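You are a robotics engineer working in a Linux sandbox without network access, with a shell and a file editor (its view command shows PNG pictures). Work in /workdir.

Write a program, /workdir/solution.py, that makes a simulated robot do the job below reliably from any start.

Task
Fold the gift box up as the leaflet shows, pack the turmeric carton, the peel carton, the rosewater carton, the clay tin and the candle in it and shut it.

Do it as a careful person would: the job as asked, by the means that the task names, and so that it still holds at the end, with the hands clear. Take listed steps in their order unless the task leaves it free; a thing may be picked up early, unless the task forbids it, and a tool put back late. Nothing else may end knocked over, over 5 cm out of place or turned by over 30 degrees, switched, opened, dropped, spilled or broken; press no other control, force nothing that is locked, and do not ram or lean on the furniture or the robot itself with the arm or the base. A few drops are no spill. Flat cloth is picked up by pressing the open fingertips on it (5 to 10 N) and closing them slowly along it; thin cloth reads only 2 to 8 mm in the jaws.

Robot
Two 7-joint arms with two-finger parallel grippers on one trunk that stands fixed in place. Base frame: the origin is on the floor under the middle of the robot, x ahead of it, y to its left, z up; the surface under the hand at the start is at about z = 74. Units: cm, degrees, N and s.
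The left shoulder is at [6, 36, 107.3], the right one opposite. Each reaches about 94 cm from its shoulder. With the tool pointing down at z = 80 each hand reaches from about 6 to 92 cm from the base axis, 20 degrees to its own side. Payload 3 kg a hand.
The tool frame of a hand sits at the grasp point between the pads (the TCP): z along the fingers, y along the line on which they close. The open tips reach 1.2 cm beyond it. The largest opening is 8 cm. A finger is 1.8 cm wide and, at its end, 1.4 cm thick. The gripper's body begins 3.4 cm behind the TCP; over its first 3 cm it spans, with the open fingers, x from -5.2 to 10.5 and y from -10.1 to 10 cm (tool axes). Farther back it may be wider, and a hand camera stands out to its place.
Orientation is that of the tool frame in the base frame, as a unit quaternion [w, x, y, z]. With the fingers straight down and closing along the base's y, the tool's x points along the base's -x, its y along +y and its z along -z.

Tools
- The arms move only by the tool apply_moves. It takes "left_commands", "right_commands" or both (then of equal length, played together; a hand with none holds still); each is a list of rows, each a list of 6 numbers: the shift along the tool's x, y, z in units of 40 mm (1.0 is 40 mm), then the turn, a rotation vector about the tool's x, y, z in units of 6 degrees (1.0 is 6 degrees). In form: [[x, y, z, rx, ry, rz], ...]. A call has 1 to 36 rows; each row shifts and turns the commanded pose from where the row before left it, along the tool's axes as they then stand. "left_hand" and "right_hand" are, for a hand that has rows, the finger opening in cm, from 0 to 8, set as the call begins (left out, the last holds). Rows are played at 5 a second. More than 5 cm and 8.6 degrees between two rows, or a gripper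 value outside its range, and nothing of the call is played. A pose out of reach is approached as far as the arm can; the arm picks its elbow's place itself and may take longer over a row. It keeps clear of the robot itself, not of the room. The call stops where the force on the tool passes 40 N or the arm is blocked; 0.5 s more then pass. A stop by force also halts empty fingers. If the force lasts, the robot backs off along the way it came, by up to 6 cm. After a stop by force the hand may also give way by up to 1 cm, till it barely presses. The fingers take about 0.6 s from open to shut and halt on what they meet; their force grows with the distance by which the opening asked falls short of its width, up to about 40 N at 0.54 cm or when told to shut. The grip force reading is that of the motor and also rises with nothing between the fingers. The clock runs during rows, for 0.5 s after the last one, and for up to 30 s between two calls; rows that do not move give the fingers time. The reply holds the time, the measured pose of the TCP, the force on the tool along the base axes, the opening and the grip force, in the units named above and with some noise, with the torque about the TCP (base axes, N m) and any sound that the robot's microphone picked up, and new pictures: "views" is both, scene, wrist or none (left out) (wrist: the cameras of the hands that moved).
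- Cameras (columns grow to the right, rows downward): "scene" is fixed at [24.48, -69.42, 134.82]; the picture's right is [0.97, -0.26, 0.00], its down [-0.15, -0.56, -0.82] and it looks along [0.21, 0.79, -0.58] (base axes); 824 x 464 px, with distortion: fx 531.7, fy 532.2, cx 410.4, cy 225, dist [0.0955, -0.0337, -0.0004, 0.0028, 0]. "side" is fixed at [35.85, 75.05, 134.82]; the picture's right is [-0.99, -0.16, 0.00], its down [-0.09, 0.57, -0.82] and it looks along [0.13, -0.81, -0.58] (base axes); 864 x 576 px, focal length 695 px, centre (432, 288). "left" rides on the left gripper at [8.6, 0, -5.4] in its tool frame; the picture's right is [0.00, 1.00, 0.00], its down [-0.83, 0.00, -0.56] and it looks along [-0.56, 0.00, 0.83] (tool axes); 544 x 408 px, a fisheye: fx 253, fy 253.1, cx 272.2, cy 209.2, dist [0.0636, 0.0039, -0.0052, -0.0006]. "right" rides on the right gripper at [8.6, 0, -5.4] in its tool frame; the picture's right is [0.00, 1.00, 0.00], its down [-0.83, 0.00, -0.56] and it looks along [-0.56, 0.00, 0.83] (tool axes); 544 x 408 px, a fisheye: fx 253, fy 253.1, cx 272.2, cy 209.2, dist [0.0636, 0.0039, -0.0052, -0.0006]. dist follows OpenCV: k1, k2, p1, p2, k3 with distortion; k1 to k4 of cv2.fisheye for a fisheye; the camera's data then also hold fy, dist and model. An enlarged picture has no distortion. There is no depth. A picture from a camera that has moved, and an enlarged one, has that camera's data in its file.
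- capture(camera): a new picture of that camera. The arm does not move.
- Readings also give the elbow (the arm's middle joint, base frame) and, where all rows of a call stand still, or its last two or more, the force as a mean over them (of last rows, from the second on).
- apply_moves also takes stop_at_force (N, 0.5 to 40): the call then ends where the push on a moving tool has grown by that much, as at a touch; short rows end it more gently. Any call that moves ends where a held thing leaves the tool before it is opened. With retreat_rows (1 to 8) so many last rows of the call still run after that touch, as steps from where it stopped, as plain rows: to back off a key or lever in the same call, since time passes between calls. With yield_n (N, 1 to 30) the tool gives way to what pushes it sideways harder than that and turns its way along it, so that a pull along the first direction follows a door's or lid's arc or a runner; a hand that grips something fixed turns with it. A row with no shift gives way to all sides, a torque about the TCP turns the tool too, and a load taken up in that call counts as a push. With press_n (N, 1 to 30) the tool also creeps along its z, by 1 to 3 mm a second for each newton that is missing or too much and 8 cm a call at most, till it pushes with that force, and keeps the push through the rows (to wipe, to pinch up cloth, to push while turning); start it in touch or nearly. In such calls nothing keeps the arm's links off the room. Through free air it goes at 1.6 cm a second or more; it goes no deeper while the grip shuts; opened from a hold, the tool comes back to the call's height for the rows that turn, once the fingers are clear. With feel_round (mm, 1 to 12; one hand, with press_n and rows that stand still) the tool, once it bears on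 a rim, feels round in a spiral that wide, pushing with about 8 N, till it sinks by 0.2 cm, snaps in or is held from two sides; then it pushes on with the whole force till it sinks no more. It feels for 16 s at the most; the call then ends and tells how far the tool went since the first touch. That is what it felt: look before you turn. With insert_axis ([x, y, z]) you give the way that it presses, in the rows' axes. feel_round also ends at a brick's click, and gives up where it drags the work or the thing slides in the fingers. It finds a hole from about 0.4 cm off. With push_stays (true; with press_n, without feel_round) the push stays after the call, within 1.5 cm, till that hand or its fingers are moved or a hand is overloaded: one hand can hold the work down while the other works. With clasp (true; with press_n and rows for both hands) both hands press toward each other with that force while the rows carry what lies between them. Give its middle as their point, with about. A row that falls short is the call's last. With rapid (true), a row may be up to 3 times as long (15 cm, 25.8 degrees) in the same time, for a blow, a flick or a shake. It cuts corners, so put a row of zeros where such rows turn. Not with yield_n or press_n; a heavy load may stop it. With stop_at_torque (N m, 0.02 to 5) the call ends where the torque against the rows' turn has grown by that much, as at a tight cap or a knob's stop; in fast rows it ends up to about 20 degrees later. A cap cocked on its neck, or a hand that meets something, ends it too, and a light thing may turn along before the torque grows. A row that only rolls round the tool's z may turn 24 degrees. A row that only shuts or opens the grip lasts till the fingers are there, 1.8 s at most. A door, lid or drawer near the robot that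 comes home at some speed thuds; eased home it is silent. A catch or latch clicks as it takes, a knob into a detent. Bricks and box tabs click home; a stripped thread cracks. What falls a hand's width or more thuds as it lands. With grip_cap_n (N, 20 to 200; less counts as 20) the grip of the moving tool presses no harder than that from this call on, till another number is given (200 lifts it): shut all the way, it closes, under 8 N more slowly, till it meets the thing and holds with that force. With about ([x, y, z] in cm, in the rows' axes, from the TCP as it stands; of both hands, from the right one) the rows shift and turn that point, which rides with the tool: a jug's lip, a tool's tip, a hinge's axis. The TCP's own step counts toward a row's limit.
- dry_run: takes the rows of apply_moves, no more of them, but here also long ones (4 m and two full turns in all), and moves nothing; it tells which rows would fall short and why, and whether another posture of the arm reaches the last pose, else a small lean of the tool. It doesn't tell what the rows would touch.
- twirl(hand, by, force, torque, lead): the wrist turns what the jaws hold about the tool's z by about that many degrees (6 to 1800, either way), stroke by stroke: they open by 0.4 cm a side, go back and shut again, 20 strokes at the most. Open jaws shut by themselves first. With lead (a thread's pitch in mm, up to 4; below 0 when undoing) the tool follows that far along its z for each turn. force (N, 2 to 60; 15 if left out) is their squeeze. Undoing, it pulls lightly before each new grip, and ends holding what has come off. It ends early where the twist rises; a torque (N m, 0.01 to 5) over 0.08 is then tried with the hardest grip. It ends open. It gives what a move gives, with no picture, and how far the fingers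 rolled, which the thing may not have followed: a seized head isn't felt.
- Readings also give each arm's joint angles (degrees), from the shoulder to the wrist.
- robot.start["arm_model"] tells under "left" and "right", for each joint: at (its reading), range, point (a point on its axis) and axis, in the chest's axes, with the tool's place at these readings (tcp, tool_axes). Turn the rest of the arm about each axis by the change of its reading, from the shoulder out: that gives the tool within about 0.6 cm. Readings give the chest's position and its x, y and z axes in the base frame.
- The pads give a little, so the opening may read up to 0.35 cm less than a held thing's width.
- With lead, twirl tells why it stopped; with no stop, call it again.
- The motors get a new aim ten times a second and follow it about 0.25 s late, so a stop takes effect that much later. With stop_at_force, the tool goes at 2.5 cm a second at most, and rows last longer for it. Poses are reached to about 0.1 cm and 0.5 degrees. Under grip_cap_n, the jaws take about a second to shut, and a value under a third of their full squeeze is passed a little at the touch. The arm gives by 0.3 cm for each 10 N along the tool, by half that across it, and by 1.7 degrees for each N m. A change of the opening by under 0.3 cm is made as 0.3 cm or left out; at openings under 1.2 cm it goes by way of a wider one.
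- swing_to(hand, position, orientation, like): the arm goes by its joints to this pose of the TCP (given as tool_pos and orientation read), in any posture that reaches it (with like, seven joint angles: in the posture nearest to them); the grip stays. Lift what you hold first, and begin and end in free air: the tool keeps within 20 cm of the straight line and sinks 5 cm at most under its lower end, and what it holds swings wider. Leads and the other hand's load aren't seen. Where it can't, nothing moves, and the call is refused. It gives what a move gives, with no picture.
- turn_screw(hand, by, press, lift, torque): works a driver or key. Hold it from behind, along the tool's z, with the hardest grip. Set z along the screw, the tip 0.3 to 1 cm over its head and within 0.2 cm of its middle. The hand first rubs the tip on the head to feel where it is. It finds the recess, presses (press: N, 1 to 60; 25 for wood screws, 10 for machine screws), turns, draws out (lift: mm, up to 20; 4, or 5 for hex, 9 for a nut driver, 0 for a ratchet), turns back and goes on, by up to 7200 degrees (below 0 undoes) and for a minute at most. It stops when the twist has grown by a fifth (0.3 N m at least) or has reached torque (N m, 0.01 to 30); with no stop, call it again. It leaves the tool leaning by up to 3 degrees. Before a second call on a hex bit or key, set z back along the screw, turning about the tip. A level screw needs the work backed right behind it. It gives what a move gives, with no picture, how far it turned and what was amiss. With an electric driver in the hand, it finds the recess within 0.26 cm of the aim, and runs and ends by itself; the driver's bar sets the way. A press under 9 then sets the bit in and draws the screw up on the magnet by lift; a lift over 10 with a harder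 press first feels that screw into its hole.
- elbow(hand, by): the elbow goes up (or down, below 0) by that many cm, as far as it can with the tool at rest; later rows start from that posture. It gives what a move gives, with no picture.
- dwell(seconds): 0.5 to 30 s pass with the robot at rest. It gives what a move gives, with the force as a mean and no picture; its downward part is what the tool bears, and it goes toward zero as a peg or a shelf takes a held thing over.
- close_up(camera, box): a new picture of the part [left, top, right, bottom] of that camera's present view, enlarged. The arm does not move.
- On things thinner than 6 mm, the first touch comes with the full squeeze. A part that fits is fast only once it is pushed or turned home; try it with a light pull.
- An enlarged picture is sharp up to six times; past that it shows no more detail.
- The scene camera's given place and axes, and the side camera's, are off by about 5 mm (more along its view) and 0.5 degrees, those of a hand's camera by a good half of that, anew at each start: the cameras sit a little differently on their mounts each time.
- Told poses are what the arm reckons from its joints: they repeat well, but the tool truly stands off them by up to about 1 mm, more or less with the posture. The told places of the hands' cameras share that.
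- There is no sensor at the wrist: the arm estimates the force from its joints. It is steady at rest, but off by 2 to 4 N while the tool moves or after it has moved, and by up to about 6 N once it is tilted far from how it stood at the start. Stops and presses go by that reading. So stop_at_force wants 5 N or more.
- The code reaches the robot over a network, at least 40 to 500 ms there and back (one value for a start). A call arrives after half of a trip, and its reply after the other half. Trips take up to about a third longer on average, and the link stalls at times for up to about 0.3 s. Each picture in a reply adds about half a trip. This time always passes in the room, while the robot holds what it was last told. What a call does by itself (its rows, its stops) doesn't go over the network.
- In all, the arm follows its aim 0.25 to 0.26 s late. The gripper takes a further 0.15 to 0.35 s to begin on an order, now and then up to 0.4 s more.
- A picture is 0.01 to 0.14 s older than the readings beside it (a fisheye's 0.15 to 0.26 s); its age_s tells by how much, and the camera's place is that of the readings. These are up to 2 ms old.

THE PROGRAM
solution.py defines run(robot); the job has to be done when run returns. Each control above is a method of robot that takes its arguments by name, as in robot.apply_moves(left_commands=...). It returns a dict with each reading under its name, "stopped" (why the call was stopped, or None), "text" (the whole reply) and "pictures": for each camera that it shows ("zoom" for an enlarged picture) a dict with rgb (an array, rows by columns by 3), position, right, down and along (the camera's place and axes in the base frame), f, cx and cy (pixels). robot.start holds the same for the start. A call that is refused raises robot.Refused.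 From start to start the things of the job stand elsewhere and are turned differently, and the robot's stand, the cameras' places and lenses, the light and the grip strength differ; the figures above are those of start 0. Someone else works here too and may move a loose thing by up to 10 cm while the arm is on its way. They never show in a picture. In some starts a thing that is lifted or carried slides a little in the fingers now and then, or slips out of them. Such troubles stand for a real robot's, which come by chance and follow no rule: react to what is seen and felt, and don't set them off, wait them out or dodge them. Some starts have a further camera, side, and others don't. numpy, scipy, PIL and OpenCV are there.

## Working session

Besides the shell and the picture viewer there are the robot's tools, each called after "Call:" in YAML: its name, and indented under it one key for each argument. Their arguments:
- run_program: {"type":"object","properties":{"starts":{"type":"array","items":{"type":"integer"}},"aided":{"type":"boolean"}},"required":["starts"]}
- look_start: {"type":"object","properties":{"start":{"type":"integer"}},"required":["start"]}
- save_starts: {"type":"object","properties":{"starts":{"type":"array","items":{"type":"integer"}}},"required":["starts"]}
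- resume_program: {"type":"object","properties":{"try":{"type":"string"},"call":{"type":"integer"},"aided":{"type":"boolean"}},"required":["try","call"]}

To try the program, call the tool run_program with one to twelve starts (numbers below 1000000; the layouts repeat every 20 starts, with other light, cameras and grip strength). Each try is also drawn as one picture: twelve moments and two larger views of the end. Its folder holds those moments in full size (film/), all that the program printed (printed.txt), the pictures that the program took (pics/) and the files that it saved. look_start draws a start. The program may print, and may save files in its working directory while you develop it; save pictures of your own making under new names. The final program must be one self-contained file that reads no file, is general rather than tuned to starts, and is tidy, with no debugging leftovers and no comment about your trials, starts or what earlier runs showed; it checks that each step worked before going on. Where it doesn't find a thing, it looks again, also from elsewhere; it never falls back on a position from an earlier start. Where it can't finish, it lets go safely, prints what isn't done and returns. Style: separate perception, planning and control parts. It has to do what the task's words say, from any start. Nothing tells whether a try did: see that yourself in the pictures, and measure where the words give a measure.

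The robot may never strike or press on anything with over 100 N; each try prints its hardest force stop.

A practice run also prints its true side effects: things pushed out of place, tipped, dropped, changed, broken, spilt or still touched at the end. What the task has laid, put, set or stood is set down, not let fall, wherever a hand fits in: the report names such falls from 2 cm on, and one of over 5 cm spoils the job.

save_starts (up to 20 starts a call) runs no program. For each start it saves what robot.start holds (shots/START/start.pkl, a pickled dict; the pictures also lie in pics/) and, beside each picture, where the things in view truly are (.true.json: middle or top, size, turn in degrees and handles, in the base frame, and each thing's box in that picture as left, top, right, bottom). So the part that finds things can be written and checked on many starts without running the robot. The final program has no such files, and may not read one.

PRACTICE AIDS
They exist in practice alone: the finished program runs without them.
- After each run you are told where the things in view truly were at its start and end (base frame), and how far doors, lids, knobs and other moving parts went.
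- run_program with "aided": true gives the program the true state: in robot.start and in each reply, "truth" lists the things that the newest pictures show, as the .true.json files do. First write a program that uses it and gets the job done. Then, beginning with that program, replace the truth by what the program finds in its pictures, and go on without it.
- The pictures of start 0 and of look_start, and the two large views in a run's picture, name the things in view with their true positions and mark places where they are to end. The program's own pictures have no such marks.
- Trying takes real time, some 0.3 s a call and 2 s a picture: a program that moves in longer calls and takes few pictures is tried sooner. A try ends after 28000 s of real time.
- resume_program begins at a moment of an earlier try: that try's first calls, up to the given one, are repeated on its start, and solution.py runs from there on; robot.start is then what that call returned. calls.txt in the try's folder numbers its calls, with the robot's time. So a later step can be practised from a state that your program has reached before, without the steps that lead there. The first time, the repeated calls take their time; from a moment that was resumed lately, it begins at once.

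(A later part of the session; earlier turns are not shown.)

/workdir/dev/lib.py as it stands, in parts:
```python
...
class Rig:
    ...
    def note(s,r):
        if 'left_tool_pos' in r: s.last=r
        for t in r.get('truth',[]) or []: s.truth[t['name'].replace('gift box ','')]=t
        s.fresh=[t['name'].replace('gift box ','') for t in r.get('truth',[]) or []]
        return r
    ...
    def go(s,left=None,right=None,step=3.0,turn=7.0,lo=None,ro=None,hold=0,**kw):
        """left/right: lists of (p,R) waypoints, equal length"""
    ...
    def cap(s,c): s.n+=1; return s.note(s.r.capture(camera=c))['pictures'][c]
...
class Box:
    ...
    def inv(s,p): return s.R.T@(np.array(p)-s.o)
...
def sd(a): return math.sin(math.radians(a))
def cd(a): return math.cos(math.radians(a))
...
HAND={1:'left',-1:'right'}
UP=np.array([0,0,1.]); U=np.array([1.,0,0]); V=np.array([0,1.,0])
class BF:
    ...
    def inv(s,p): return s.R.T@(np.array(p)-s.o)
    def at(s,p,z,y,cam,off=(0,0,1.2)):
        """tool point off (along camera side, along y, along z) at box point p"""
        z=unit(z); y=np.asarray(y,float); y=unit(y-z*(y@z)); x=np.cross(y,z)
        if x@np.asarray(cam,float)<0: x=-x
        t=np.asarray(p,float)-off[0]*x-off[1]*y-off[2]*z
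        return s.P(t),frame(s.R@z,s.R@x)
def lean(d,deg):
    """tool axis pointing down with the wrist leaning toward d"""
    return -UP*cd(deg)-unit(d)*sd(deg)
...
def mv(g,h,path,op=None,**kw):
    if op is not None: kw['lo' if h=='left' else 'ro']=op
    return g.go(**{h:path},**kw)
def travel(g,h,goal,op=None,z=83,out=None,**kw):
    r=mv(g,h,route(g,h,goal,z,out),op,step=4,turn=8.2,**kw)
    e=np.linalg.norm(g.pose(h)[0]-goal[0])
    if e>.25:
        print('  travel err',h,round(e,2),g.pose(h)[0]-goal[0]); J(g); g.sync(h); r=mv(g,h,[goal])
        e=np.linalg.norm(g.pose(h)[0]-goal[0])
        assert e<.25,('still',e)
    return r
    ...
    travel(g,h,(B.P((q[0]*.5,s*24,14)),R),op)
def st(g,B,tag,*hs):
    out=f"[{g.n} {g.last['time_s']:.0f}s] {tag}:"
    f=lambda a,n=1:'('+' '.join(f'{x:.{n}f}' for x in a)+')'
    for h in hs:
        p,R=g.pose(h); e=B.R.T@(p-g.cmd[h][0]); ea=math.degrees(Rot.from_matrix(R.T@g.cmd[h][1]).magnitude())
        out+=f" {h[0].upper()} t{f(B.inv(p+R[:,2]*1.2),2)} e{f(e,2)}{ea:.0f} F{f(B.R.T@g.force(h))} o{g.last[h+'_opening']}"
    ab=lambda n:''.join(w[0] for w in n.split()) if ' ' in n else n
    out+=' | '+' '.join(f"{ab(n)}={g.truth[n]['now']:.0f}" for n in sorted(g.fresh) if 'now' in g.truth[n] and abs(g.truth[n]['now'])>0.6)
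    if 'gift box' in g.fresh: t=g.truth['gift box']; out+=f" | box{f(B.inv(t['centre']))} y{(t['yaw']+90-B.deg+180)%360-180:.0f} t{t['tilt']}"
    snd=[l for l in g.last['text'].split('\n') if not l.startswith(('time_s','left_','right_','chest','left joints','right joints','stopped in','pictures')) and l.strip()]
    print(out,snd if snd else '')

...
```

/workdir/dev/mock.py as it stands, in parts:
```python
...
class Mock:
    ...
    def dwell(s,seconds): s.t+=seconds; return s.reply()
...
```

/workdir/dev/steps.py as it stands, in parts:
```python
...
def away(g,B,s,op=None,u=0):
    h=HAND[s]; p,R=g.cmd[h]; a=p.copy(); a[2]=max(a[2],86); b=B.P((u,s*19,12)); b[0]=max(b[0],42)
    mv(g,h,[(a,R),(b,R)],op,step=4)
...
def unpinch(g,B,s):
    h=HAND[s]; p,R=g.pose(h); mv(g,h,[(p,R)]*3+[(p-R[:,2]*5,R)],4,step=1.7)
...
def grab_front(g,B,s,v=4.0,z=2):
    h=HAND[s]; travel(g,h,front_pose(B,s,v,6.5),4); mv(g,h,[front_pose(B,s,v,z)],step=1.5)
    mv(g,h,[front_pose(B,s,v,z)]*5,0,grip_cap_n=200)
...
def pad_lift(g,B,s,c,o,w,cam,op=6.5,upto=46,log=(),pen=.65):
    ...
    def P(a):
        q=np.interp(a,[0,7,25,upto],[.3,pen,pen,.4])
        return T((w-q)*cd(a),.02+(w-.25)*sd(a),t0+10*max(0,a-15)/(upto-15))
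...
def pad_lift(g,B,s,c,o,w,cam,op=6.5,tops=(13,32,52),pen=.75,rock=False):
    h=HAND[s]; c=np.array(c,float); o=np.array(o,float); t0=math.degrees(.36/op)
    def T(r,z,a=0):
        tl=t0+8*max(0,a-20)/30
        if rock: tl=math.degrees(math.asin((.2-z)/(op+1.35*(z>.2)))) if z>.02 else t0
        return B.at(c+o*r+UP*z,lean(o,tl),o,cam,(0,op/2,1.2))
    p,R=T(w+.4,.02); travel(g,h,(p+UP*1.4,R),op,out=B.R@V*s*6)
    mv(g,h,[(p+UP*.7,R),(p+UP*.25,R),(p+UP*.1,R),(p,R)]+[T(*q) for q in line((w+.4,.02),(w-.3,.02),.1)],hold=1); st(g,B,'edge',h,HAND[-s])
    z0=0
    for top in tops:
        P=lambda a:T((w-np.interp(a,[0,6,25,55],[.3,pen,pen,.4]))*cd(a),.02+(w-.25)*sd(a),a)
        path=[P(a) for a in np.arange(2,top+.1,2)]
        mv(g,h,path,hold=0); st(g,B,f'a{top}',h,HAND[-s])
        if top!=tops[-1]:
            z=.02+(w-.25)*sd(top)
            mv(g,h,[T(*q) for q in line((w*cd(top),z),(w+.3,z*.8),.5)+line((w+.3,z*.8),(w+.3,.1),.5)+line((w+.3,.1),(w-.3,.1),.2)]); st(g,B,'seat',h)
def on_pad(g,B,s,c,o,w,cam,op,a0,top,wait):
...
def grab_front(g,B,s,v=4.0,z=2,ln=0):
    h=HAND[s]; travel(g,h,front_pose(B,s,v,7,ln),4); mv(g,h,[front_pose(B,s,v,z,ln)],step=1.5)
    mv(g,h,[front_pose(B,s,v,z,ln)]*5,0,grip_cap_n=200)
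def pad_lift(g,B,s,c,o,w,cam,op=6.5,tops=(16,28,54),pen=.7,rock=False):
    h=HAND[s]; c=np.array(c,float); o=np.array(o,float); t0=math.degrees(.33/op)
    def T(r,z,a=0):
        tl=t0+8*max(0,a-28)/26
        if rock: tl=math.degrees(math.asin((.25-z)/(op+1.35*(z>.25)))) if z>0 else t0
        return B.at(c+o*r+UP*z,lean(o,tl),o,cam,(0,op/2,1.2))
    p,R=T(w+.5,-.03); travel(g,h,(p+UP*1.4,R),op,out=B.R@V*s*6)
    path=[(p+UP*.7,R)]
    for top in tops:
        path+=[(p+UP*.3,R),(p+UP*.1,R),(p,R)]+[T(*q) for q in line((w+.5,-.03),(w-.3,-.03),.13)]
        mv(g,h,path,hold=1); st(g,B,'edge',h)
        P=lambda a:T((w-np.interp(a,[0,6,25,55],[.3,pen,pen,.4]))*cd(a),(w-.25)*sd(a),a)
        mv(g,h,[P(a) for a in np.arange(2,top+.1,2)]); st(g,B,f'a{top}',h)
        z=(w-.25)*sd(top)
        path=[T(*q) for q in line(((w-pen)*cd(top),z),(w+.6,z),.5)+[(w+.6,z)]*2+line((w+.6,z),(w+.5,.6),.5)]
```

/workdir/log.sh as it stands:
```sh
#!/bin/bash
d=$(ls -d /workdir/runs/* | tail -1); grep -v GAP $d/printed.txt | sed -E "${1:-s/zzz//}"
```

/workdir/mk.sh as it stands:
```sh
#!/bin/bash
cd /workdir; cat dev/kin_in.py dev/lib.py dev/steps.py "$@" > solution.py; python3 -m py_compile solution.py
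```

Call:
resume_program:
  try: "035_start3"
  call: 160
  aided: true

```text
start 3: the program ran to its end; ended at 622 s after 45 calls; force stops 0; side effects: kit box front is still touched; kit box inner is still touched; kit box lid is still touched; picture: runs/041_start3/film.png
truly, at the start (base frame, cm): gift box middle [45.1, -0.8, 74.1], turned -96.0 degrees; turmeric carton middle [51.7, 15.2, 74.9], turned -16.0 degrees; gift box inside top [45.3, -0.8, 74.3], turned -96.0 degrees; peel carton middle [40.9, 24.1, 74.9], turned 159.0 degrees; rosewater carton middle [50.3, 22.2, 74.9], turned 11.0 degrees; clay tin middle [43.6, -24.2, 74.8], turned 99.0 degrees; candle middle [56.2, -21.9, 74.8], turned -135.0 degrees; gift box left side middle [46.2, 9.8, 74.1], turned to -0.0 degrees (shut 90.0, open 0.0); gift box left front ear middle [36.3, 10.7, 74.1], turned to -0.0 degrees (shut 90.0, open 0.0); gift box left back ear middle [55.9, 8.8, 74.1], turned to 0.0 degrees (shut 90.0, open 0.0); gift box right back ear middle [53.8, -12.2, 74.1], turned to 0.0 degrees (shut 90.0, open 0.0); gift box right side middle [44.1, -11.3, 74.1], turned to -0.0 degrees (shut 90.0, open 0.0); gift box right lid wing middle [63.5, -12.2, 74.1], turned to 0.0 degrees (shut 90.0, open 0.0); gift box right front ear middle [34.2, -10.3, 74.1], turned to -0.0 degrees (shut 90.0, open 0.0); gift box left lid wing middle [65.4, 6.8, 74.1], turned to 0.0 degrees (shut 90.0, open 0.0); gift box front wall middle [35.4, 0.2, 74.1], turned to -0.0 degrees (shut 90.0, open 0.0)
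truly, at the end (base frame, cm): gift box middle [37.5, -0.1, 74.2], turned -97.0 degrees; turmeric carton middle [51.7, 15.2, 74.9], turned -16.0 degrees; gift box inside top [37.7, -0.1, 74.3], turned -97.0 degrees; peel carton middle [40.9, 24.1, 74.9], turned 159.0 degrees; rosewater carton middle [50.3, 22.2, 74.9], turned 11.0 degrees; clay tin middle [43.6, -24.2, 74.8], turned 99.0 degrees; candle middle [56.2, -21.9, 74.8], turned -135.0 degrees; gift box inner wall middle [30.8, 0.7, 76.7], turned to 99.3 degrees (shut 90.0, open 0.0); gift box front wall middle [30.2, 0.7, 76.6], turned to 89.9 degrees (shut 90.0, open 0.0); gift box wall top middle [30.5, 0.7, 79.0], turned to 81.2 degrees (shut 90.0, open 0.0); gift box right front ear middle [29.9, -4.5, 76.6], turned to 89.6 degrees (shut 90.0, open 0.0); gift box lid flap middle [65.3, -3.3, 74.2], turned to 0.0 degrees (shut 90.0, open 0.0); gift box lid middle [56.5, -2.3, 74.1], turned to 0.0 degrees (shut 90.0, open 0.0); gift box right lid wing middle [56.0, -9.8, 76.0], turned to 94.3 degrees (shut 90.0, open 0.0); gift box left lid wing middle [57.7, 5.2, 76.0], turned to 95.2 degrees (shut 90.0, open 0.0); gift box right side middle [36.6, -8.2, 76.6], turned to 90.0 degrees (shut 90.0, open 0.0)
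truly, parts that move: gift box left side turns from 90 (shut) to 0 (open) degrees: -0 at the start, -0 to 90.1 on the way, 90.1 at the end; gift box left front ear turns from 90 (shut) to 0 (open) degrees: -0 at the start, -0 to -0 on the way, -0 at the end; gift box left back ear turns from 90 (shut) to 0 (open) degrees: 0 at the start, 0 to 86.5 on the way, 86.4 at the end; gift box right back ear turns from 90 (shut) to 0 (open) degrees: 0 at the start, 0 to 88 on the way, 87.9 at the end; gift box right side turns from 90 (shut) to 0 (open) degrees: -0 at the start, -0 to 90 on the way, 90 at the end; gift box right lid wing turns from 90 (shut) to 0 (open) degrees: 0 at the start, 0 to 160.6 on the way, 94.3 at the end; gift box right front ear turns from 90 (shut) to 0 (open) degrees: -0 at the start, -0 to 89.6 on the way, 89.6 at the end; gift box left lid wing turns from 90 (shut) to 0 (open) degrees: 0 at the start, 0 to 162.2 on the way, 95.2 at the end
[21 542s] edge: R t(21.61 -8.52 0.21) e(0.01 -0.25 0.08)1 F(-0.1 -5.1 6.7) o6.51 | lbe=86 llw=95 ls=90 rbe=88 rlw=2 rs=90 | box(0.2 0.1 0.2) y-0 t0 
[22 544s] a16: R t(21.67 -8.19 1.07) e(0.07 -0.46 -0.15)0 F(1.1 -7.7 -2.5) o6.55 | lbe=86 llw=95 ls=90 rbe=88 rlw=13 rs=90 | box(0.2 0.1 0.2) y-0 t0 
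[23 548s] edge: R t(21.57 -8.48 0.22) e(-0.03 -0.21 0.09)1 F(0.7 -4.0 6.2) o6.5 | lbe=86 llw=95 ls=90 rbe=88 rlw=3 rs=90 | box(0.2 0.1 0.2) y-0 t0 
[24 552s] a28: R t(21.63 -7.93 1.74) e(0.03 -0.44 -0.23)0 F(4.5 -8.0 -0.5) o6.55 | lbe=86 llw=95 ls=90 rbe=88 rlw=25 rs=90 | box(0.3 0.1 0.2) y-0 t0 
[25 557s] edge: R t(21.60 -8.64 0.22) e(0.00 -0.37 0.09)1 F(1.3 -3.3 4.6) o6.51 | lbe=86 llw=95 ls=90 rbe=88 rlw=7 rs=90 | box(0.3 0.1 0.2) y-0 t0 
[26 563s] a54: R t(21.56 -6.91 3.55) e(-0.04 -0.23 -0.18)0 F(1.1 -3.0 -1.5) o6.5 | lbe=86 llw=95 ls=90 rbe=88 rlw=51 rs=90 | box(0.3 0.0 0.2) y-0 t0 
[27 564s] off: R t(21.61 -10.76 3.66) e(0.00 -0.08 -0.07)0 F(2.0 -0.4 2.8) o6.45 | lbe=86 llw=95 ls=90 rbe=88 rlw=22 rs=90 | box(0.3 0.0 0.2) y-0 t0 
[29 581s] over: R t(21.09 -5.90 1.09) e(0.08 -0.12 0.04)0 F(2.3 -0.3 3.9) o0.0 | lbe=86 llw=95 ls=90 rbe=88 rlw=161 rs=90 | box(0.3 0.0 0.2) y-0 t0 
[30 583s] off: R t(20.98 -10.71 4.75) e(-0.02 -0.12 -0.10)0 F(1.3 1.4 1.5) o0.0 | lbe=86 llw=95 ls=90 rbe=88 rlw=94 rs=90 | box(0.3 0.0 0.2) y-0 t0 
[35 595s] grab: R t(-7.16 -1.18 1.79) e(-0.07 -0.19 -0.21)0 F(3.6 -0.8 0.7) o0.92 | fw=90 iw=99 lbe=86 llw=95 ls=90 rbe=88 rs=90 wt=81 | box(-0.0 0.1 0.2) y-0 t0 
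[37 601s] edge: L t(25.86 0.09 0.22) e(0.25 0.09 0.09)0 F(4.2 -0.5 2.1) o7.99 | fw=90 iw=99 llw=95 ls=90 rlw=94 rs=90 wt=81 | box(-0.1 0.1 0.2) y-0 t0 
[38 604s] a16: L t(25.28 0.13 0.75) e(0.19 0.13 0.07)0 F(3.7 0.5 2.0) o7.97 | fw=90 iw=99 llw=95 ls=90 rlw=94 rs=90 wt=81 | box(-0.2 0.1 0.2) y-0 t0 
[39 608s] edge: L t(25.89 0.06 0.23) e(0.27 0.06 0.10)1 F(5.3 1.2 3.1) o7.99 | fw=90 iw=99 llw=95 ls=90 rlw=94 rs=90 wt=81 | box(-0.1 0.1 0.2) y-0 t0 
[40 611s] a28: L t(25.06 0.09 1.14) e(0.16 0.09 0.05)0 F(2.7 1.2 4.6) o7.97 | fw=90 iw=99 llw=95 ls=90 rlw=94 rs=90 wt=81 | box(-0.2 0.1 0.2) y-0 t0 
[41 616s] edge: L t(25.80 0.10 0.21) e(0.19 0.10 0.08)1 F(4.3 -0.3 4.4) o7.99 | fw=90 iw=99 llw=95 ls=90 rlw=94 rs=90 wt=81 | box(-0.1 0.1 0.2) y-0 t0 
[42 622s] a54: L t(24.36 0.04 1.87) e(0.15 0.04 0.07)0 F(4.1 0.1 4.0) o7.97 | fw=90 iw=99 llw=95 ls=90 rlw=94 rs=90 wt=81 | box(-0.2 0.1 0.2) y-0 t0 
[43 622s] end: | fw=90 iw=99 llw=95 ls=90 rlw=94 rs=90 wt=81 | box(-0.2 0.1 0.2) y-0 t0
```

```bash
cd /workdir; ./log.sh 's/(lbe|ls|rbe|rs)=[0-9]+ //g' | head -9
```

```text
[4 474s] hold: R t(15.54 -4.30 0.77) e(0.03 -0.01 0.93)2 F(-3.0 -5.4 25.4) o7.85 | rlw=2 | box(0.1 0.1 0.2) y-0 t0 
[6 483s] edge: L t(21.55 8.53 0.23) e(-0.05 0.27 0.10)1 F(-1.6 7.2 1.9) o6.57 | rlw=2 | box(0.1 0.1 0.2) y-0 t0 
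[7 486s] a16: L t(21.58 8.37 1.05) e(-0.01 0.63 -0.17)1 F(0.1 14.0 -2.0) o6.65 | llw=12 rlw=2 | box(0.1 0.1 0.2) y-0 t0 
[8 490s] edge: L t(21.57 8.53 0.24) e(-0.03 0.27 0.11)1 F(-1.3 7.8 3.0) o6.57 | rlw=2 | box(0.1 0.1 0.2) y-0 t0 
[9 493s] a28: L t(21.62 8.13 1.84) e(0.02 0.63 -0.13)1 F(0.1 13.2 -0.4) o6.64 | llw=24 rlw=2 | box(0.1 0.1 0.2) y-0 t0 
[10 498s] edge: L t(21.59 8.54 0.22) e(-0.01 0.27 0.09)1 F(-0.4 4.0 4.3) o6.52 | llw=6 rlw=2 | box(0.1 0.1 0.2) y-0 t0 
[11 504s] a54: L t(21.53 6.91 3.54) e(-0.07 0.22 -0.19)0 F(-0.5 4.9 -1.2) o6.54 | llw=55 rlw=2 | box(0.1 0.1 0.2) y-0 t0 
[12 506s] off: L t(21.52 10.70 3.65) e(-0.08 0.02 -0.08)0 F(0.3 -0.8 0.6) o6.48 | llw=24 rlw=2 | box(0.1 0.1 0.2) y-0 t0 
[14 522s] over: L t(20.97 5.95 1.07) e(-0.03 0.17 0.02)0 F(0.1 2.9 2.2) o0.0 | llw=162 rlw=2 | box(0.2 0.1 0.2) y-0 t0 
```

```bash
cd /workdir; tail -14 runs/041_start3/calls.txt | cut -c1-150
sed -i 's/pen=.7,rock=False):/pen=.7,rock=False,q0=.3):/; s/line((w+.5,-.03),(w-.3,-.03),.13)/line((w+.5,-.03),(w-q0,-.03),.13)/; s/\[0,6,25,55\],\[.3,pen,pen,.4\]/[0,6,25,55],[q0,pen,pen,pen-.3]/' dev/steps.py
cat >> dev/steps.py <<'EOF'
def raise_lid(g,B,s,top=104,wait=6,ln=25,v=1):
    h=HAND[s]; k=HAND[-s]; held=g.cmd[k]; up=lambda z:(held[0]+UP*z,held[1])
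    X=lambda u,z:B.at((u,s*v,z),lean(U,ln),V,-U,(.9,0,1.2))
    def A(a):
        if a<65: return X(7.4+18.45*cd(a)-1.5*sd(ln),.15+18.45*sd(a)-1.5*cd(ln))
        return X(7.4+17*cd(a)+.15*sd(a),.15+17*sd(a))
    travel(g,h,X(27.5,1.3),0,z=82)
    mv(g,k,[up(2.7)],step=1); st(g,B,'up',k)
    mv(g,h,[X(25.3,1.3)],step=.6); st(g,B,'under',h,k)
    g.go(**{h:[A(10),A(14)],k:[up(1),up(0)]},step=.5); st(g,B,'down',h,k)
    mv(g,h,[A(a) for a in np.arange(18,61,4)],step=1.5); st(g,B,'60',h,k)
    mv(g,h,[A(a) for a in np.arange(64,top+.1,4)],step=1.5)
    g.note(g.r.dwell(seconds=wait)); st(g,B,'top',h,k)
    p,R=A(44); mv(g,h,[A(a) for a in np.arange(top-6,43,-6)]+[(p+B.R@U*2.5,R),(p+B.R@U*2.5+UP*10,R)],step=2.5); st(g,B,'off',h)
EOF
cat > dev/e34.py <<'EOF'
def run(robot):
    g=Rig(robot); B=BF((37.65,-.15),-6.8)
    s=1
    if g.last['time_s']<1: grab_front(g,B,-s,v=1,ln=18)
    pad_lift(g,B,s,(25.98,0,0),U,3.92,s*V,op=8,rock=True,q0=.8,pen=1.2)
    if g.truth['lid flap']['now']<25: return
    on_pad(g,B,s,(25.98,0,0),U,3.92,s*V,8,52,172,6)
    raise_lid(g,B,s)
    g.cap('scene'); st(g,B,'end')
EOF
./mk.sh dev/e34.py; python3 dev/mock.py 2>&1 | tail -22 | cut -c1-400
```

```text
192 583.4 s apply_moves
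193 585.0 s apply_moves
194 587.1 s apply_moves
195 590.4 s apply_moves
196 592.6 s apply_moves
197 594.9 s apply_moves
198 598.1 s apply_moves
199 601.2 s apply_moves
200 603.5 s apply_moves
201 607.5 s apply_moves
202 611.0 s apply_moves
203 615.6 s apply_moves
204 621.7 s apply_moves
205 621.9 s capture
  MOCK unreachable left 21.3 [ 35.  99.  -4.   6.  29. 155.  40.]
  MOCK unreachable left 20.8 [ 36.  99.  -4.   6.  31. 156.  45.]
  MOCK unreachable left 20.3 [ 36.  99.  -5.   6.  33. 157.  45.]
  MOCK unreachable left 19.9 [ 38.  99.  -3.   6.  35. 158.  46.]
  MOCK unreachable left 19.8 [ 39.  99.  -1.   6.  35. 158.  47.]
  LINK (0.4, 'L3.3', 'L5.9') 19
19 top;   MOCK unreachable left 19.9 [ 37.  99.  -5.   6.  35. 158.  47.]
  MOCK unreachable left 20.4 [ 33.  99.  -6.   6.  36. 154.  47.]
  MOCK unreachable left 20.3 [ 30.  99.  -9.   6.  43. 152.  49.]
  MOCK unreachable left 21.4 [ 27.  99. -11.   6.  44. 151.  52.]
  MOCK unreachable left 22.3 [ 26.  99. -13.   6.  43. 150.  51.]
  MOCK unreachable left 23.4 [ 22.  99. -12.   6.  44. 148.  54.]
  MOCK unreachable left 23.6 [ 22.  99. -14.   6.  43. 145.  51.]
  MOCK unreachable left 23.7 [ 22.  99. -15.   6.  41. 142.  48.]
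  MOCK unreachable left 23.4 [ 22.  99. -16.   6.  39. 139.  44.]
  MOCK unreachable left 22.7 [ 23.  99. -16.   6.  37. 135.  41.]
  MOCK unreachable left 22.7 [ 24.  99. -18.   6.  34. 130.  36.]
  MOCK unreachable left 24.9 [ 24.  99. -17.   6.  35. 133.  38.]
  MOCK unreachable left 27.1 [ 24.  99. -17.   6.  35. 136.  39.]
  MOCK unreachable left 29.3 [ 24.  99. -16.   6.  36. 138.  40.]
  MOCK unreachable left 31.4 [ 24.  99. -16.   6.  37. 141.  41.]
20 off; 21 end; done
```

```bash
cd /workdir; python3 dev/mock.py 2>&1 | head -12 | cut -c1-300; grep -n "MOCK\|LINK" <(python3 dev/mock.py 2>&1) | wc -l
```

```text
5 edge; 6 a16; 7 edge; 8 a28; 9 edge;   LINK (0.9, 'L5.4', 'L5.9') 10
10 a54; 11 95; 12 over; 13 off;   LINK (0.4, 'L3.3', 'L5.9') 14
  LINK (2.4, 'L3.3', 'L5.9') 15
15 up;   MOCK unreachable left 1.5 [ 30.  95.   5.   6.   5. 104.  24.]
  MOCK unreachable left 7.1 [ 30.  98.   5.   6.   5. 106.  24.]
16 under;   MOCK unreachable left 8.6 [ 30.  99.   5.   6.   5. 107.  24.]
  MOCK unreachable left 8.9 [ 30.  99.   5.   6.   5. 108.  24.]
  MOCK unreachable left 9.3 [ 30.  99.   5.   6.   5. 109.  24.]
  MOCK unreachable left 9.6 [ 31.  99.   5.   6.   5. 109.  25.]
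  MOCK unreachable left 10.2 [ 31.  99.   5.   6.   5. 110.  25.]
  MOCK unreachable left 10.9 [ 31.  99.   5.   6.   5. 111.  25.]
  MOCK unreachable left 11.5 [ 31.  99.   5.   6.   6. 112.  25.]
53
```

```bash
cd /workdir; cat >> dev/steps.py <<'EOF'
def raise_lid(g,B,s,top=104,wait=6,ln=8,v=0):
    h=HAND[s]; k=HAND[-s]; held=g.cmd[k]; up=lambda z:(held[0]+UP*z,held[1])
    X=lambda u,z,ln=ln:B.at((u,s*v,z),lean(U,ln),U,s*V,(0,4,1.2))
    def A(a):
        r=np.interp(a,[30,70],[18.4,18.2]); return X(7.4+r*cd(a)+.2*sd(a),.15+r*sd(a)-.7,np.interp(a,[30,90],[ln,20]))
    travel(g,h,X(27,.9),8,z=82)
    mv(g,k,[up(1.4)],step=1); st(g,B,'up',k)
    mv(g,h,[X(25.7,.9)],step=.5); st(g,B,'under',h,k)
    g.go(**{h:[A(6),A(8)],k:[up(.7),up(0)]},step=.5); st(g,B,'down',h,k)
    mv(g,h,[A(a) for a in np.arange(12,61,4)],step=1.5); st(g,B,'60',h,k)
    mv(g,h,[A(a) for a in np.arange(64,top+.1,4)],step=1.5)
    g.note(g.r.dwell(seconds=wait)); st(g,B,'top',h,k)
    p,R=A(50); mv(g,h,[A(a) for a in np.arange(top-6,49,-6)]+[(p+B.R@U*1.5,R),(p+B.R@U*1.5+UP*10,R)],step=2.5); st(g,B,'off',h)
EOF
sed -i 's/if g.last\[.time_s.\]<1: grab_front/if g.last["time_s"]<1: away(g,B,-1,u=15); away(g,B,1,u=15); grab_front/' dev/e34.py
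./mk.sh dev/e34.py; python3 dev/mock.py 2>&1 | tail -22 | cut -c1-400
```

```text
7 edge; 8 a16; 9 edge; 10 a28; 11 edge; 12 a54; 13 95; 14 over; 15 off; 17 up; 18 under; 19 down; 20 60;   LINK (1.9, 'L8.13', 'L6.3') 21
21 top; 22 off; 23 end; done
```

```bash
cd /workdir; sed -i 's/top=104,wait=6,ln=8,v=0/top=102,wait=6,ln=8,v=2/; s/\[30,90\],\[ln,20\]/[30,95],[ln,28]/' dev/steps.py; ./mk.sh dev/e34.py; python3 dev/mock.py 2>&1 | tail -22 | cut -c1-400
```

```text
7 edge; 8 a16; 9 edge; 10 a28; 11 edge; 12 a54; 13 95; 14 over; 15 off; 17 up; 18 under; 19 down; 20 60; 21 top; 22 off; 23 end; done
```

Call:
resume_program:
  try: "041_start3"
  call: 197
  aided: true

```text
start 3: the program ran to its end; ended at 661 s after 20 calls; force stops 0; side effects: kit box front is still touched; kit box inner is still touched; picture: runs/042_start3/film.png
truly, at the start (base frame, cm): gift box middle [45.1, -0.8, 74.1], turned -96.0 degrees; turmeric carton middle [51.7, 15.2, 74.9], turned -16.0 degrees; gift box inside top [45.3, -0.8, 74.3], turned -96.0 degrees; peel carton middle [40.9, 24.1, 74.9], turned 159.0 degrees; rosewater carton middle [50.3, 22.2, 74.9], turned 11.0 degrees; clay tin middle [43.6, -24.2, 74.8], turned 99.0 degrees; candle middle [56.2, -21.9, 74.8], turned -135.0 degrees; gift box left side middle [46.2, 9.8, 74.1], turned to -0.0 degrees (shut 90.0, open 0.0); gift box left front ear middle [36.3, 10.7, 74.1], turned to -0.0 degrees (shut 90.0, open 0.0); gift box left back ear middle [55.9, 8.8, 74.1], turned to 0.0 degrees (shut 90.0, open 0.0); gift box right back ear middle [53.8, -12.2, 74.1], turned to 0.0 degrees (shut 90.0, open 0.0); gift box right side middle [44.1, -11.3, 74.1], turned to -0.0 degrees (shut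 90.0, open 0.0); gift box right lid wing middle [63.5, -12.2, 74.1], turned to 0.0 degrees (shut 90.0, open 0.0); gift box right front ear middle [34.2, -10.3, 74.1], turned to -0.0 degrees (shut 90.0, open 0.0); gift box left lid wing middle [65.4, 6.8, 74.1], turned to 0.0 degrees (shut 90.0, open 0.0); gift box front wall middle [35.4, 0.2, 74.1], turned to -0.0 degrees (shut 90.0, open 0.0)
truly, at the end (base frame, cm): gift box middle [37.6, -0.1, 74.2], turned -97.0 degrees; turmeric carton middle [51.7, 15.2, 74.9], turned -16.0 degrees; gift box inside top [37.8, -0.1, 74.3], turned -97.0 degrees; peel carton middle [40.9, 24.1, 74.9], turned 159.0 degrees; rosewater carton middle [50.3, 22.2, 74.9], turned 11.0 degrees; clay tin middle [43.6, -24.2, 74.8], turned 99.0 degrees; candle middle [56.2, -21.9, 74.8], turned -135.0 degrees; gift box inner wall middle [30.9, 0.7, 76.7], turned to 99.6 degrees (shut 90.0, open 0.0); gift box front wall middle [30.3, 0.7, 76.6], turned to 89.6 degrees (shut 90.0, open 0.0); gift box wall top middle [30.6, 0.7, 79.0], turned to 80.9 degrees (shut 90.0, open 0.0); gift box right front ear middle [30.0, -4.5, 76.6], turned to 89.6 degrees (shut 90.0, open 0.0); gift box right side middle [36.7, -8.2, 76.6], turned to 90.0 degrees (shut 90.0, open 0.0); gift box lid flap middle [55.7, -2.2, 88.3], turned to 102.5 degrees (shut 90.0, open 0.0); gift box left side middle [38.6, 8.0, 76.6], turned to 90.1 degrees (shut 90.0, open 0.0); gift box right back ear middle [44.1, -6.4, 76.5], turned to 87.9 degrees (shut 90.0, open 0.0); gift box left back ear middle [45.4, 4.5, 76.5], turned to 87.4 degrees (shut 90.0, open 0.0)
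truly, parts that move: gift box left side turns from 90 (shut) to 0 (open) degrees: -0 at the start, -0 to 90.1 on the way, 90.1 at the end; gift box left front ear turns from 90 (shut) to 0 (open) degrees: -0 at the start, -0 to -0 on the way, -0 at the end; gift box left back ear turns from 90 (shut) to 0 (open) degrees: 0 at the start, 0 to 87.4 on the way, 87.4 at the end; gift box right back ear turns from 90 (shut) to 0 (open) degrees: 0 at the start, 0 to 88 on the way, 87.9 at the end; gift box right side turns from 90 (shut) to 0 (open) degrees: -0 at the start, -0 to 90 on the way, 90 at the end; gift box right lid wing turns from 90 (shut) to 0 (open) degrees: 0 at the start, 0 to 160.6 on the way, 94.2 at the end; gift box right front ear turns from 90 (shut) to 0 (open) degrees: -0 at the start, -0 to 89.6 on the way, 89.6 at the end; gift box left lid wing turns from 90 (shut) to 0 (open) degrees: 0 at the start, 0 to 162.2 on the way, 95.2 at the end
 lid=1 lf=14 rlw=94 rs=90 wt=81 | box(-0.7 0.1 0.2) y1 t0 
[4 609s] edge: L t(25.43 0.16 0.21) e(0.32 0.16 0.08)1 F(10.5 1.3 1.0) o7.99 | fw=90 iw=99 llw=95 ls=90 rlw=94 rs=90 wt=81 | box(-0.5 0.1 0.2) y1 t0 
[5 612s] a28: L t(24.91 0.22 1.21) e(0.45 0.22 0.11)0 F(11.8 2.2 1.8) o7.99 | fw=90 iw=100 llw=95 ls=90 lf=26 rlw=94 rs=90 wt=81 | box(-0.7 0.1 0.2) y1 t0 
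[6 618s] edge: L t(25.45 0.15 0.20) e(0.34 0.15 0.07)1 F(10.1 0.5 1.3) o7.99 | fw=90 iw=100 llw=95 ls=90 lf=8 rlw=94 rs=90 wt=81 | box(-0.5 0.1 0.2) y1 t0 
[7 624s] a54: L t(24.21 0.13 1.90) e(0.29 0.13 0.10)0 F(9.1 0.9 3.4) o7.99 | fw=90 iw=100 llw=95 ls=90 lf=54 rlw=94 rs=90 wt=81 | box(-0.5 0.1 0.2) y1 t0 
[8 626s] 95: L t(21.95 0.04 3.36) e(0.03 0.04 -0.08)0 F(3.2 0.2 -0.8) o7.99 | fw=90 iw=100 llw=95 ls=90 lf=90 rlw=94 rs=90 wt=81 | box(-0.2 0.1 0.2) y1 t0 
[9 636s] over: L t(19.32 0.05 0.86) e(0.05 0.06 -0.03)0 F(1.4 0.4 3.0) o7.99 | fw=90 iw=100 llw=95 lf=172 rlw=94 rs=90 wt=81 | box(-0.1 0.0 0.2) y1 t0 
[10 639s] off: L t(23.37 0.06 6.23) e(-0.03 0.06 -0.18)0 F(-0.3 0.7 0.2) o7.99 | fw=90 iw=100 llw=95 ls=90 lf=102 rlw=94 rs=90 wt=81 | box(0.0 0.1 0.2) y-0 t0 
[12 642s] up: R t(-7.14 -1.24 3.18) e(-0.05 -0.03 0.01)0 F(2.8 -0.1 0.0) o0.92 | fw=90 iw=100 llw=95 ls=90 lf=102 rlw=94 rs=90 wt=81 | box(-0.1 0.0 1.5) y-0 t0 
[13 643s] under: L t(21.82 2.09 1.29) e(0.07 0.09 -0.17)0 F(3.2 0.6 -0.9) o7.99 R t(-7.28 -1.23 3.17) e(-0.19 -0.01 0.00)0 F(-0.9 0.9 0.6) o0.92 | fw=90 iw=100 llw=95 ls=90 lf=102 rlw=94 rs=90 wt=81 | box(-0.3 0.0 1.5) y1 t1 
[14 645s] down: L t(21.76 2.02 2.41) e(0.07 0.02 -0.16)0 F(1.6 1.0 -1.3) o7.99 R t(-7.21 -1.28 1.78) e(-0.12 -0.07 0.01)0 F(-0.6 0.6 1.8) o0.92 | fw=90 iw=100 llw=95 ls=90 lid=4 lf=102 rlw=94 rs=90 wt=81 | box(-0.2 0.0 0.2) y-0 t0 
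[15 648s] 60: L t(12.86 1.99 16.29) e(-0.03 -0.01 -0.15)0 F(1.1 0.0 -0.6) o7.99 R t(-7.11 -1.27 1.80) e(-0.02 -0.05 0.03)0 F(1.7 -0.4 1.2) o0.94 | fw=90 iw=100 llw=95 ls=90 lid=44 lf=102 rlw=94 rs=90 wt=81 | box(-0.1 0.0 0.3) y1 t1 
[16 657s] top: L t(1.11 2.02 19.19) e(0.19 0.02 -0.05)1 F(6.1 0.2 4.5) o7.99 R t(-7.29 -1.28 1.77) e(-0.21 -0.07 0.00)1 F(-3.5 -1.3 -0.3) o0.94 | fw=90 iw=100 llw=95 ls=90 lid=49 lf=104 rlw=94 rs=90 wt=81 | box(-0.2 0.1 0.3) y1 t1 
[17 661s] off: L t(16.90 2.07 24.27) e(-0.05 0.07 -0.18)0 F(-0.0 0.2 -1.4) o7.99 | bw=29 fw=90 iw=100 lbe=87 ls=90 lf=102 rbe=88 rs=90 wt=81 | box(-0.1 0.0 0.2) y-0 t0 
[18 661s] end: | bw=29 fw=90 iw=100 lbe=87 ls=90 lf=102 rbe=88 rs=90 wt=81 | box(-0.1 0.0 0.2) y-0 t0
```

```bash
cd /workdir; cat runs/042_start3/calls.txt | tail -12 | tr '\n' ';'
python3 - <<'EOF'
s=open('/workdir/dev/lib.py').read()
s=s.replace("""    if 'gift box' in g.fresh: t=g.truth['gift box']; out+=f" | box{f""","""    if 'lid' in g.fresh and 'back wall' not in g.fresh:
        q=B.inv(g.truth['lid']['pivot'])
        if q[2]>.3: out+=f" bw~{math.degrees(math.atan2(q[2]-.15,q[0]-7.4)):.0f}"
    if 'gift box' in g.fresh: t=g.truth['gift box']; out+=f" | box{f""")
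s=s.replace("""if 'now' in g.truth[n] and abs(g.truth[n]['now'])>0.6)""","""if 'now' in g.truth[n] and abs(g.truth[n]['now'])>0.6 and abs(g.truth[n]['now']-SEEN.get(n,0))>(.7 if n not in('lid','back wall') else -1) and not SEEN.update({n:g.truth[n]['now']}))""")
s=s.replace("def st(g,B,tag,*hs):","SEEN={}\ndef st(g,B,tag,*hs):")
open('/workdir/dev/lib.py','w').write(s)
EOF
cat >> dev/steps.py <<'EOF'
def raise_lid(g,B,s,top=98,wait=20,ln=8,v=2):
    h=HAND[s]; k=HAND[-s]; held=g.cmd[k]; up=lambda z:(held[0]+UP*z,held[1])
    X=lambda u,z,ln=ln:B.at((u,s*v,z),lean(U,ln),U,s*V,(0,4,1.2))
    def A(a):
        r=np.interp(a,[8,30,60],[18.45,18.65,18.8]); return X(7.4+r*cd(a)+.2*sd(a),.15+r*sd(a)-.7,np.interp(a,[30,95],[ln,32]))
    travel(g,h,X(27,.9),8,z=82)
    mv(g,k,[up(1.4)],step=1)
    mv(g,h,[X(25.7,.9)],step=.5)
    g.go(**{h:[A(6),A(8)],k:[up(.7),up(0)]},step=.5); st(g,B,'down',h,k)
    mv(g,h,[A(a) for a in np.arange(12,33,4)],step=1.5); st(g,B,'32',h,k)
    mv(g,h,[A(a) for a in np.arange(36,61,4)],step=1.5); st(g,B,'60',h,k)
    mv(g,h,[A(a) for a in np.arange(64,85,4)],step=1.5); st(g,B,'84',h,k)
    mv(g,h,[A(a) for a in np.arange(86,top+.1,4)],step=1.5); st(g,B,'top',h,k)
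    g.note(g.r.dwell(seconds=wait)); st(g,B,'top',h,k)
    p,R=A(56); mv(g,h,[A(a) for a in np.arange(top-6,55,-6)]+[(p+B.R@U*2,R),(p+B.R@U*2+UP*10,R)],step=2.5); st(g,B,'off',h)
def side_pose(B,s,u,z,pitch): return B.at((u,s*8.15,z),lean(-U,pitch),V,-U)
def grab_side(g,B,s,u=-4.0,z=3.3,pitch=30):
    h=HAND[s]; p,R=side_pose(B,s,u,z,pitch); travel(g,h,(p-R[:,2]*4,R),3,z=84); mv(g,h,[(p,R)],step=1.4)
    mv(g,h,[(p,R)]*5,0,grip_cap_n=200)
EOF
cat > dev/e35.py <<'EOF'
def run(robot):
    g=Rig(robot); B=BF((37.65,-.15),-6.8)
    s=1
    if g.last["time_s"]<1: away(g,B,-1,u=15); away(g,B,1,u=15); grab_front(g,B,-s,v=1,ln=18)
    raise_lid(g,B,s)
    away(g,B,s,u=15)
    p,R=g.cmd['right']; mv(g,'right',[(p+B.R@U*8,R)],step=1); B=BF(B.P((8,0,0)),B.deg)
    unpinch(g,B,-s); st(g,B,'slid')
    grab_side(g,B,-s); st(g,B,'side','right')
    g.cap('scene'); st(g,B,'end')
EOF
./mk.sh dev/e35.py; python3 dev/mock.py 2>&1 | tail -22 | cut -c1-400
```

```text
206 629.2 s apply_moves;207 635.8 s dwell;208 638.7 s apply_moves;209 640.8 s apply_moves;210 641.9 s apply_moves;211 643.2 s apply_moves;212 644.6 s apply_moves;213 647.9 s apply_moves;214 650.5 s apply_moves;215 657.2 s dwell;216 660.6 s apply_moves;217 660.8 s capture;9 down; 10 32; 11 60; 12 84; 13 top; 13 top; 14 off; 17 slid; 20 side; 21 end; done
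```

Call:
resume_program:
  try: "042_start3"
  call: 208
  aided: true

```text
start 3: the program ran to its end; ended at 690 s after 17 calls; force stops 0; side effects: kit box right side is still touched; picture: runs/043_start3/film.png
truly, at the start (base frame, cm): gift box middle [45.1, -0.8, 74.1], turned -96.0 degrees; turmeric carton middle [51.7, 15.2, 74.9], turned -16.0 degrees; gift box inside top [45.3, -0.8, 74.3], turned -96.0 degrees; peel carton middle [40.9, 24.1, 74.9], turned 159.0 degrees; rosewater carton middle [50.3, 22.2, 74.9], turned 11.0 degrees; clay tin middle [43.6, -24.2, 74.8], turned 99.0 degrees; candle middle [56.2, -21.9, 74.8], turned -135.0 degrees; gift box left side middle [46.2, 9.8, 74.1], turned to -0.0 degrees (shut 90.0, open 0.0); gift box left front ear middle [36.3, 10.7, 74.1], turned to -0.0 degrees (shut 90.0, open 0.0); gift box left back ear middle [55.9, 8.8, 74.1], turned to 0.0 degrees (shut 90.0, open 0.0); gift box right back ear middle [53.8, -12.2, 74.1], turned to 0.0 degrees (shut 90.0, open 0.0); gift box right side middle [44.1, -11.3, 74.1], turned to -0.0 degrees (shut 90.0, open 0.0); gift box right lid wing middle [63.5, -12.2, 74.1], turned to 0.0 degrees (shut 90.0, open 0.0); gift box right front ear middle [34.2, -10.3, 74.1], turned to -0.0 degrees (shut 90.0, open 0.0); gift box left lid wing middle [65.4, 6.8, 74.1], turned to 0.0 degrees (shut 90.0, open 0.0); gift box front wall middle [35.4, 0.2, 74.1], turned to -0.0 degrees (shut 90.0, open 0.0)
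truly, at the end (base frame, cm): gift box middle [45.6, -1.1, 74.2], turned -97.0 degrees; turmeric carton middle [51.7, 15.2, 74.9], turned -16.0 degrees; gift box inside top [45.8, -1.1, 74.3], turned -97.0 degrees; peel carton middle [40.9, 24.1, 74.9], turned 159.0 degrees; rosewater carton middle [50.3, 22.2, 74.9], turned 11.0 degrees; clay tin middle [43.6, -24.2, 74.8], turned 99.0 degrees; candle middle [56.2, -21.9, 74.8], turned -135.0 degrees; gift box right side middle [44.6, -9.2, 76.6], turned to 90.2 degrees (shut 90.0, open 0.0); gift box wall top middle [38.5, -0.2, 79.0], turned to 80.8 degrees (shut 90.0, open 0.0); gift box inner wall middle [38.9, -0.3, 76.7], turned to 98.3 degrees (shut 90.0, open 0.0); gift box front wall middle [38.2, -0.2, 76.6], turned to 89.5 degrees (shut 90.0, open 0.0); gift box right back ear middle [52.0, -7.4, 76.5], turned to 88.4 degrees (shut 90.0, open 0.0); gift box left lid wing middle [61.0, 4.6, 83.9], turned to 95.1 degrees (shut 90.0, open 0.0); gift box left side middle [46.6, 7.0, 76.6], turned to 90.1 degrees (shut 90.0, open 0.0); gift box back wall middle [54.7, -2.2, 75.8], turned to 43.2 degrees (shut 90.0, open 0.0); gift box left back ear middle [53.4, 3.4, 76.5], turned to 87.3 degrees (shut 90.0, open 0.0)
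truly, parts that move: gift box left side turns from 90 (shut) to 0 (open) degrees: -0 at the start, -0 to 90.1 on the way, 90.1 at the end; gift box left front ear turns from 90 (shut) to 0 (open) degrees: -0 at the start, -0 to -0 on the way, -0 at the end; gift box left back ear turns from 90 (shut) to 0 (open) degrees: 0 at the start, 0 to 87.4 on the way, 87.3 at the end; gift box right back ear turns from 90 (shut) to 0 (open) degrees: 0 at the start, 0 to 88.5 on the way, 88.4 at the end; gift box right side turns from 90 (shut) to 0 (open) degrees: -0 at the start, -0 to 90.2 on the way, 90.2 at the end; gift box right lid wing turns from 90 (shut) to 0 (open) degrees: 0 at the start, 0 to 94.3 on the way, 94.3 at the end; gift box right front ear turns from 90 (shut) to 0 (open) degrees: -0 at the start, -0 to 90 on the way, 89.6 at the end; gift box left lid wing turns from 90 (shut) to 0 (open) degrees: 0 at the start, 0 to 95.2 on the way, 95.1 at the end
[4 645s] down: L t(21.83 1.97 2.57) e(0.09 -0.02 -0.00)0 F(1.4 0.5 -1.0) o7.99 R t(-7.18 -1.23 1.76) e(-0.06 0.03 -0.03)0 F(-1.5 0.8 1.0) o0.92 | fw=90 iw=100 llw=95 lid=4 lf=102 rfe=90 rlw=94 rs=90 wt=81 bw~3 | box(-0.1 0.0 0.2) y1 t0 
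[5 646s] 32: L t(19.36 1.97 9.98) e(-0.01 -0.03 0.04)0 F(2.4 -0.4 -0.1) o7.99 R t(-7.14 -1.23 1.77) e(-0.02 0.03 -0.02)0 F(-1.7 -1.0 -2.0) o0.92 | lid=15 bw~19 | box(-0.1 0.0 0.2) y1 t0 
[6 648s] 60: L t(13.23 1.98 17.10) e(0.04 -0.02 0.06)0 F(-0.8 -0.2 0.3) o7.99 R t(-7.09 -1.24 1.79) e(0.03 0.02 0.00)0 F(1.8 0.0 -0.2) o0.94 | lid=16 bw~48 | box(0.0 0.1 0.2) y1 t0 
[7 650s] 84: L t(6.04 1.97 20.04) e(0.01 -0.02 0.02)0 F(0.9 -0.1 1.6) o7.99 R t(-7.12 -1.23 1.79) e(-0.00 0.03 0.00)0 F(1.1 -0.2 1.8) o0.92 | ls=90 lid=14 bw~74 | box(-0.1 0.0 0.2) y1 t0 
[8 652s] top: L t(1.58 2.03 20.24) e(-0.01 0.03 0.06)0 F(0.2 0.0 -0.6) o7.99 R t(-7.09 -1.25 1.79) e(0.02 0.01 0.00)0 F(0.4 1.4 3.5) o0.92 | lid=13 bw~88 | box(0.0 0.1 0.2) y1 t0 
[8 672s] top: L t(1.62 1.99 20.21) e(0.03 -0.01 0.03)0 F(-0.1 0.1 -0.5) o7.99 R t(-7.11 -1.23 1.79) e(0.01 0.03 0.00)0 F(0.9 0.9 2.9) o0.92 | lid=12 bw~89 | box(0.0 0.1 0.2) y-0 t0 
[9 676s] off: L t(16.26 2.00 26.19) e(0.01 0.00 -0.04)0 F(-1.8 -0.8 0.3) o7.99 | lbe=87 rbe=88 | box(0.0 0.1 0.2) y-0 t0 
[12 682s] slid: | iw=98 | box(0.0 -0.0 0.1) y-0 t0 
[15 690s] side: R t(-3.99 -8.12 3.39) e(0.02 0.03 0.09)0 F(0.5 -0.8 -0.3) o0.28 | bw=43 | box(0.0 -0.0 0.2) y-0 t0 
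[16 690s] end: | bw=43 | box(0.0 -0.0 0.2) y-0 t0
```

```bash
cd /workdir; cat runs/043_start3/calls.txt | tail -6 | tr '\n' ';'
cat >> dev/steps.py <<'EOF'
def lid_pose(B,s,b,l,v=2,r=11.8,ln=None,dz=0):
    a=b+l; H=np.array([7.4+4.8*cd(b),.15+4.8*sd(b)]); d=np.array([cd(a),sd(a)]); n=np.array([sd(a),-cd(a)])
    if ln is None: ln=np.interp(a,[50,100,135,170],[8,22,18,0])
    if a<90-ln: q=H+13.9*d+.15*n-(13.9-r)*np.array([sd(ln),cd(ln)])
    else: q=H+r*d+.15*n
    return B.at((q[0],s*v,q[1]+dz),lean(U,ln),U,s*V,(0,4,1.2))
def shut(g,B,s):
    h=HAND[s]; k=HAND[-s]; L=lambda b,l,**kw:lid_pose(B,s,b,l,**kw)
    travel(g,h,L(32,6),8,z=97)
    mv(g,h,[L(b,13) for b in np.arange(34,91,4)],step=1.5); st(g,B,'up',h,k)
    mv(g,h,[L(90,l) for l in np.arange(16,39,3.5)],step=1.5); st(g,B,'38',h,k)
    p,R=g.cmd[k]; mv(g,k,[(p,R)]*4+[(p-R[:,2]*3.5,R),(p-R[:,2]*3.5-B.R@V*s*12,R)],2,step=1.7); st(g,B,'free',h)
    away(g,B,-s,u=-5)
    for a,b in((40,55),(58,70),(72,78),(80,85),(87,90)):
        mv(g,h,[L(90,l) for l in np.arange(a,b+.1,1.5)]); g.cap('scene'); st(g,B,f'l{b}',h)
    mv(g,h,[L(90,90,dz=-.25)],step=.1,hold=2); st(g,B,'press',h)
    mv(g,h,[L(90,90,dz=-.6)],step=.1,hold=2); st(g,B,'press',h)
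    mv(g,h,[L(90,90,dz=1)],step=.4,hold=2); st(g,B,'lift',h)
    mv(g,h,[L(90,90,dz=14)],step=1.5,hold=2); g.cap('scene'); st(g,B,'lift',h)
    away(g,B,s); g.cap('scene'); st(g,B,'end')
EOF
cat > dev/e36.py <<'EOF'
def run(robot):
    g=Rig(robot); B=BF((45.6,-1.1),-6.8)
    s=1
    if g.last["time_s"]<1: away(g,B,-1,u=15); away(g,B,1,u=15)
    else: unpinch(g,B,-s)
    grab_side(g,B,-s,-3.7,3.5,40); st(g,B,'side','right')
    shut(g,B,s)
EOF
./mk.sh dev/e36.py; python3 dev/mock.py 2>&1 | tail -22 | cut -c1-400
```

```text
220 680.0 s apply_moves;221 682.2 s apply_moves;222 686.5 s apply_moves;223 687.7 s apply_moves;224 689.8 s apply_moves;225 689.9 s capture;  MOCK unreachable right 1.0 [ 84.  16. -55. 148. -88.   4. 119.]
  MOCK unreachable right 3.7 [ 81.  11. -45. 150. -99.  16. 119.]
  MOCK unreachable right 5.1 [  78.    9.  -32.  152. -100.   27.  119.]
  MOCK unreachable right 6.1 [  60.   13.  -14.  150. -105.   29.  119.]
  MOCK unreachable right 6.1 [  39.   15.    6.  149. -108.   33.  119.]
  MOCK unreachable right 5.8 [  12.   20.   31.  148. -111.   40.  119.]
  MOCK unreachable right 4.0 [ -24.   42.   63.  149. -120.   63.  119.]
  MOCK unreachable right 0.9 [ -41.   75.   72.  152. -134.   90.  119.]
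5 side; 7 up; 8 38; 9 free;   MOCK unreachable right 1.1 [ -80.   77.   83.  174. -135.   87.  108.]
12 l55; 14 l70; 16 l78; 18 l85; 20 l90; 21 press; 22 press; 23 lift; 25 lift; 27 end; done
```

```bash
cd /workdir; sed -i 's/np.arange(16,39,3.5)\],step=1.5); st(g,B,.38./np.arange(16,29,3)],step=1.5); st(g,B,"28"/; s/((40,55),(58,70)/((30,55),(58,70)/' dev/steps.py
cat > dev/e36.py <<'EOF'
def run(robot):
    g=Rig(robot); B=BF((45.6,-1.1),-6.8)
    s=1
    if g.last["time_s"]<1: away(g,B,-1,u=15); away(g,B,1,u=15); grab_side(g,B,-s)
    shut(g,B,s)
EOF
./mk.sh dev/e36.py; python3 dev/mock.py 2>&1 | tail -22 | cut -c1-400
```

```text
  MOCK unreachable right 2.4 [ 73.   9. -33. 151. -88.  17. 119.]
  MOCK unreachable right 3.7 [ 69.  13. -29. 149. -94.  16. 119.]
  MOCK unreachable right 4.2 [ 58.  15. -19. 147. -98.  17. 119.]
  MOCK unreachable right 4.4 [  42.   17.   -4.  145. -102.   20.  119.]
  MOCK unreachable right 4.4 [  22.   20.   15.  144. -105.   26.  119.]
  MOCK unreachable right 3.9 [   3.   23.   34.  145. -106.   32.  119.]
  MOCK unreachable right 3.2 [ -17.   32.   53.  146. -109.   43.  119.]
  MOCK unreachable right 1.9 [ -34.   51.   68.  148. -115.   61.  119.]
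  MOCK unreachable right 0.8 [ -41.   66.   72.  149. -121.   74.  119.]
7 up; 8 28; 9 free; 12 l55; 14 l70; 16 l78; 18 l85; 20 l90; 21 press; 22 press; 23 lift; 25 lift; 27 end; done
```

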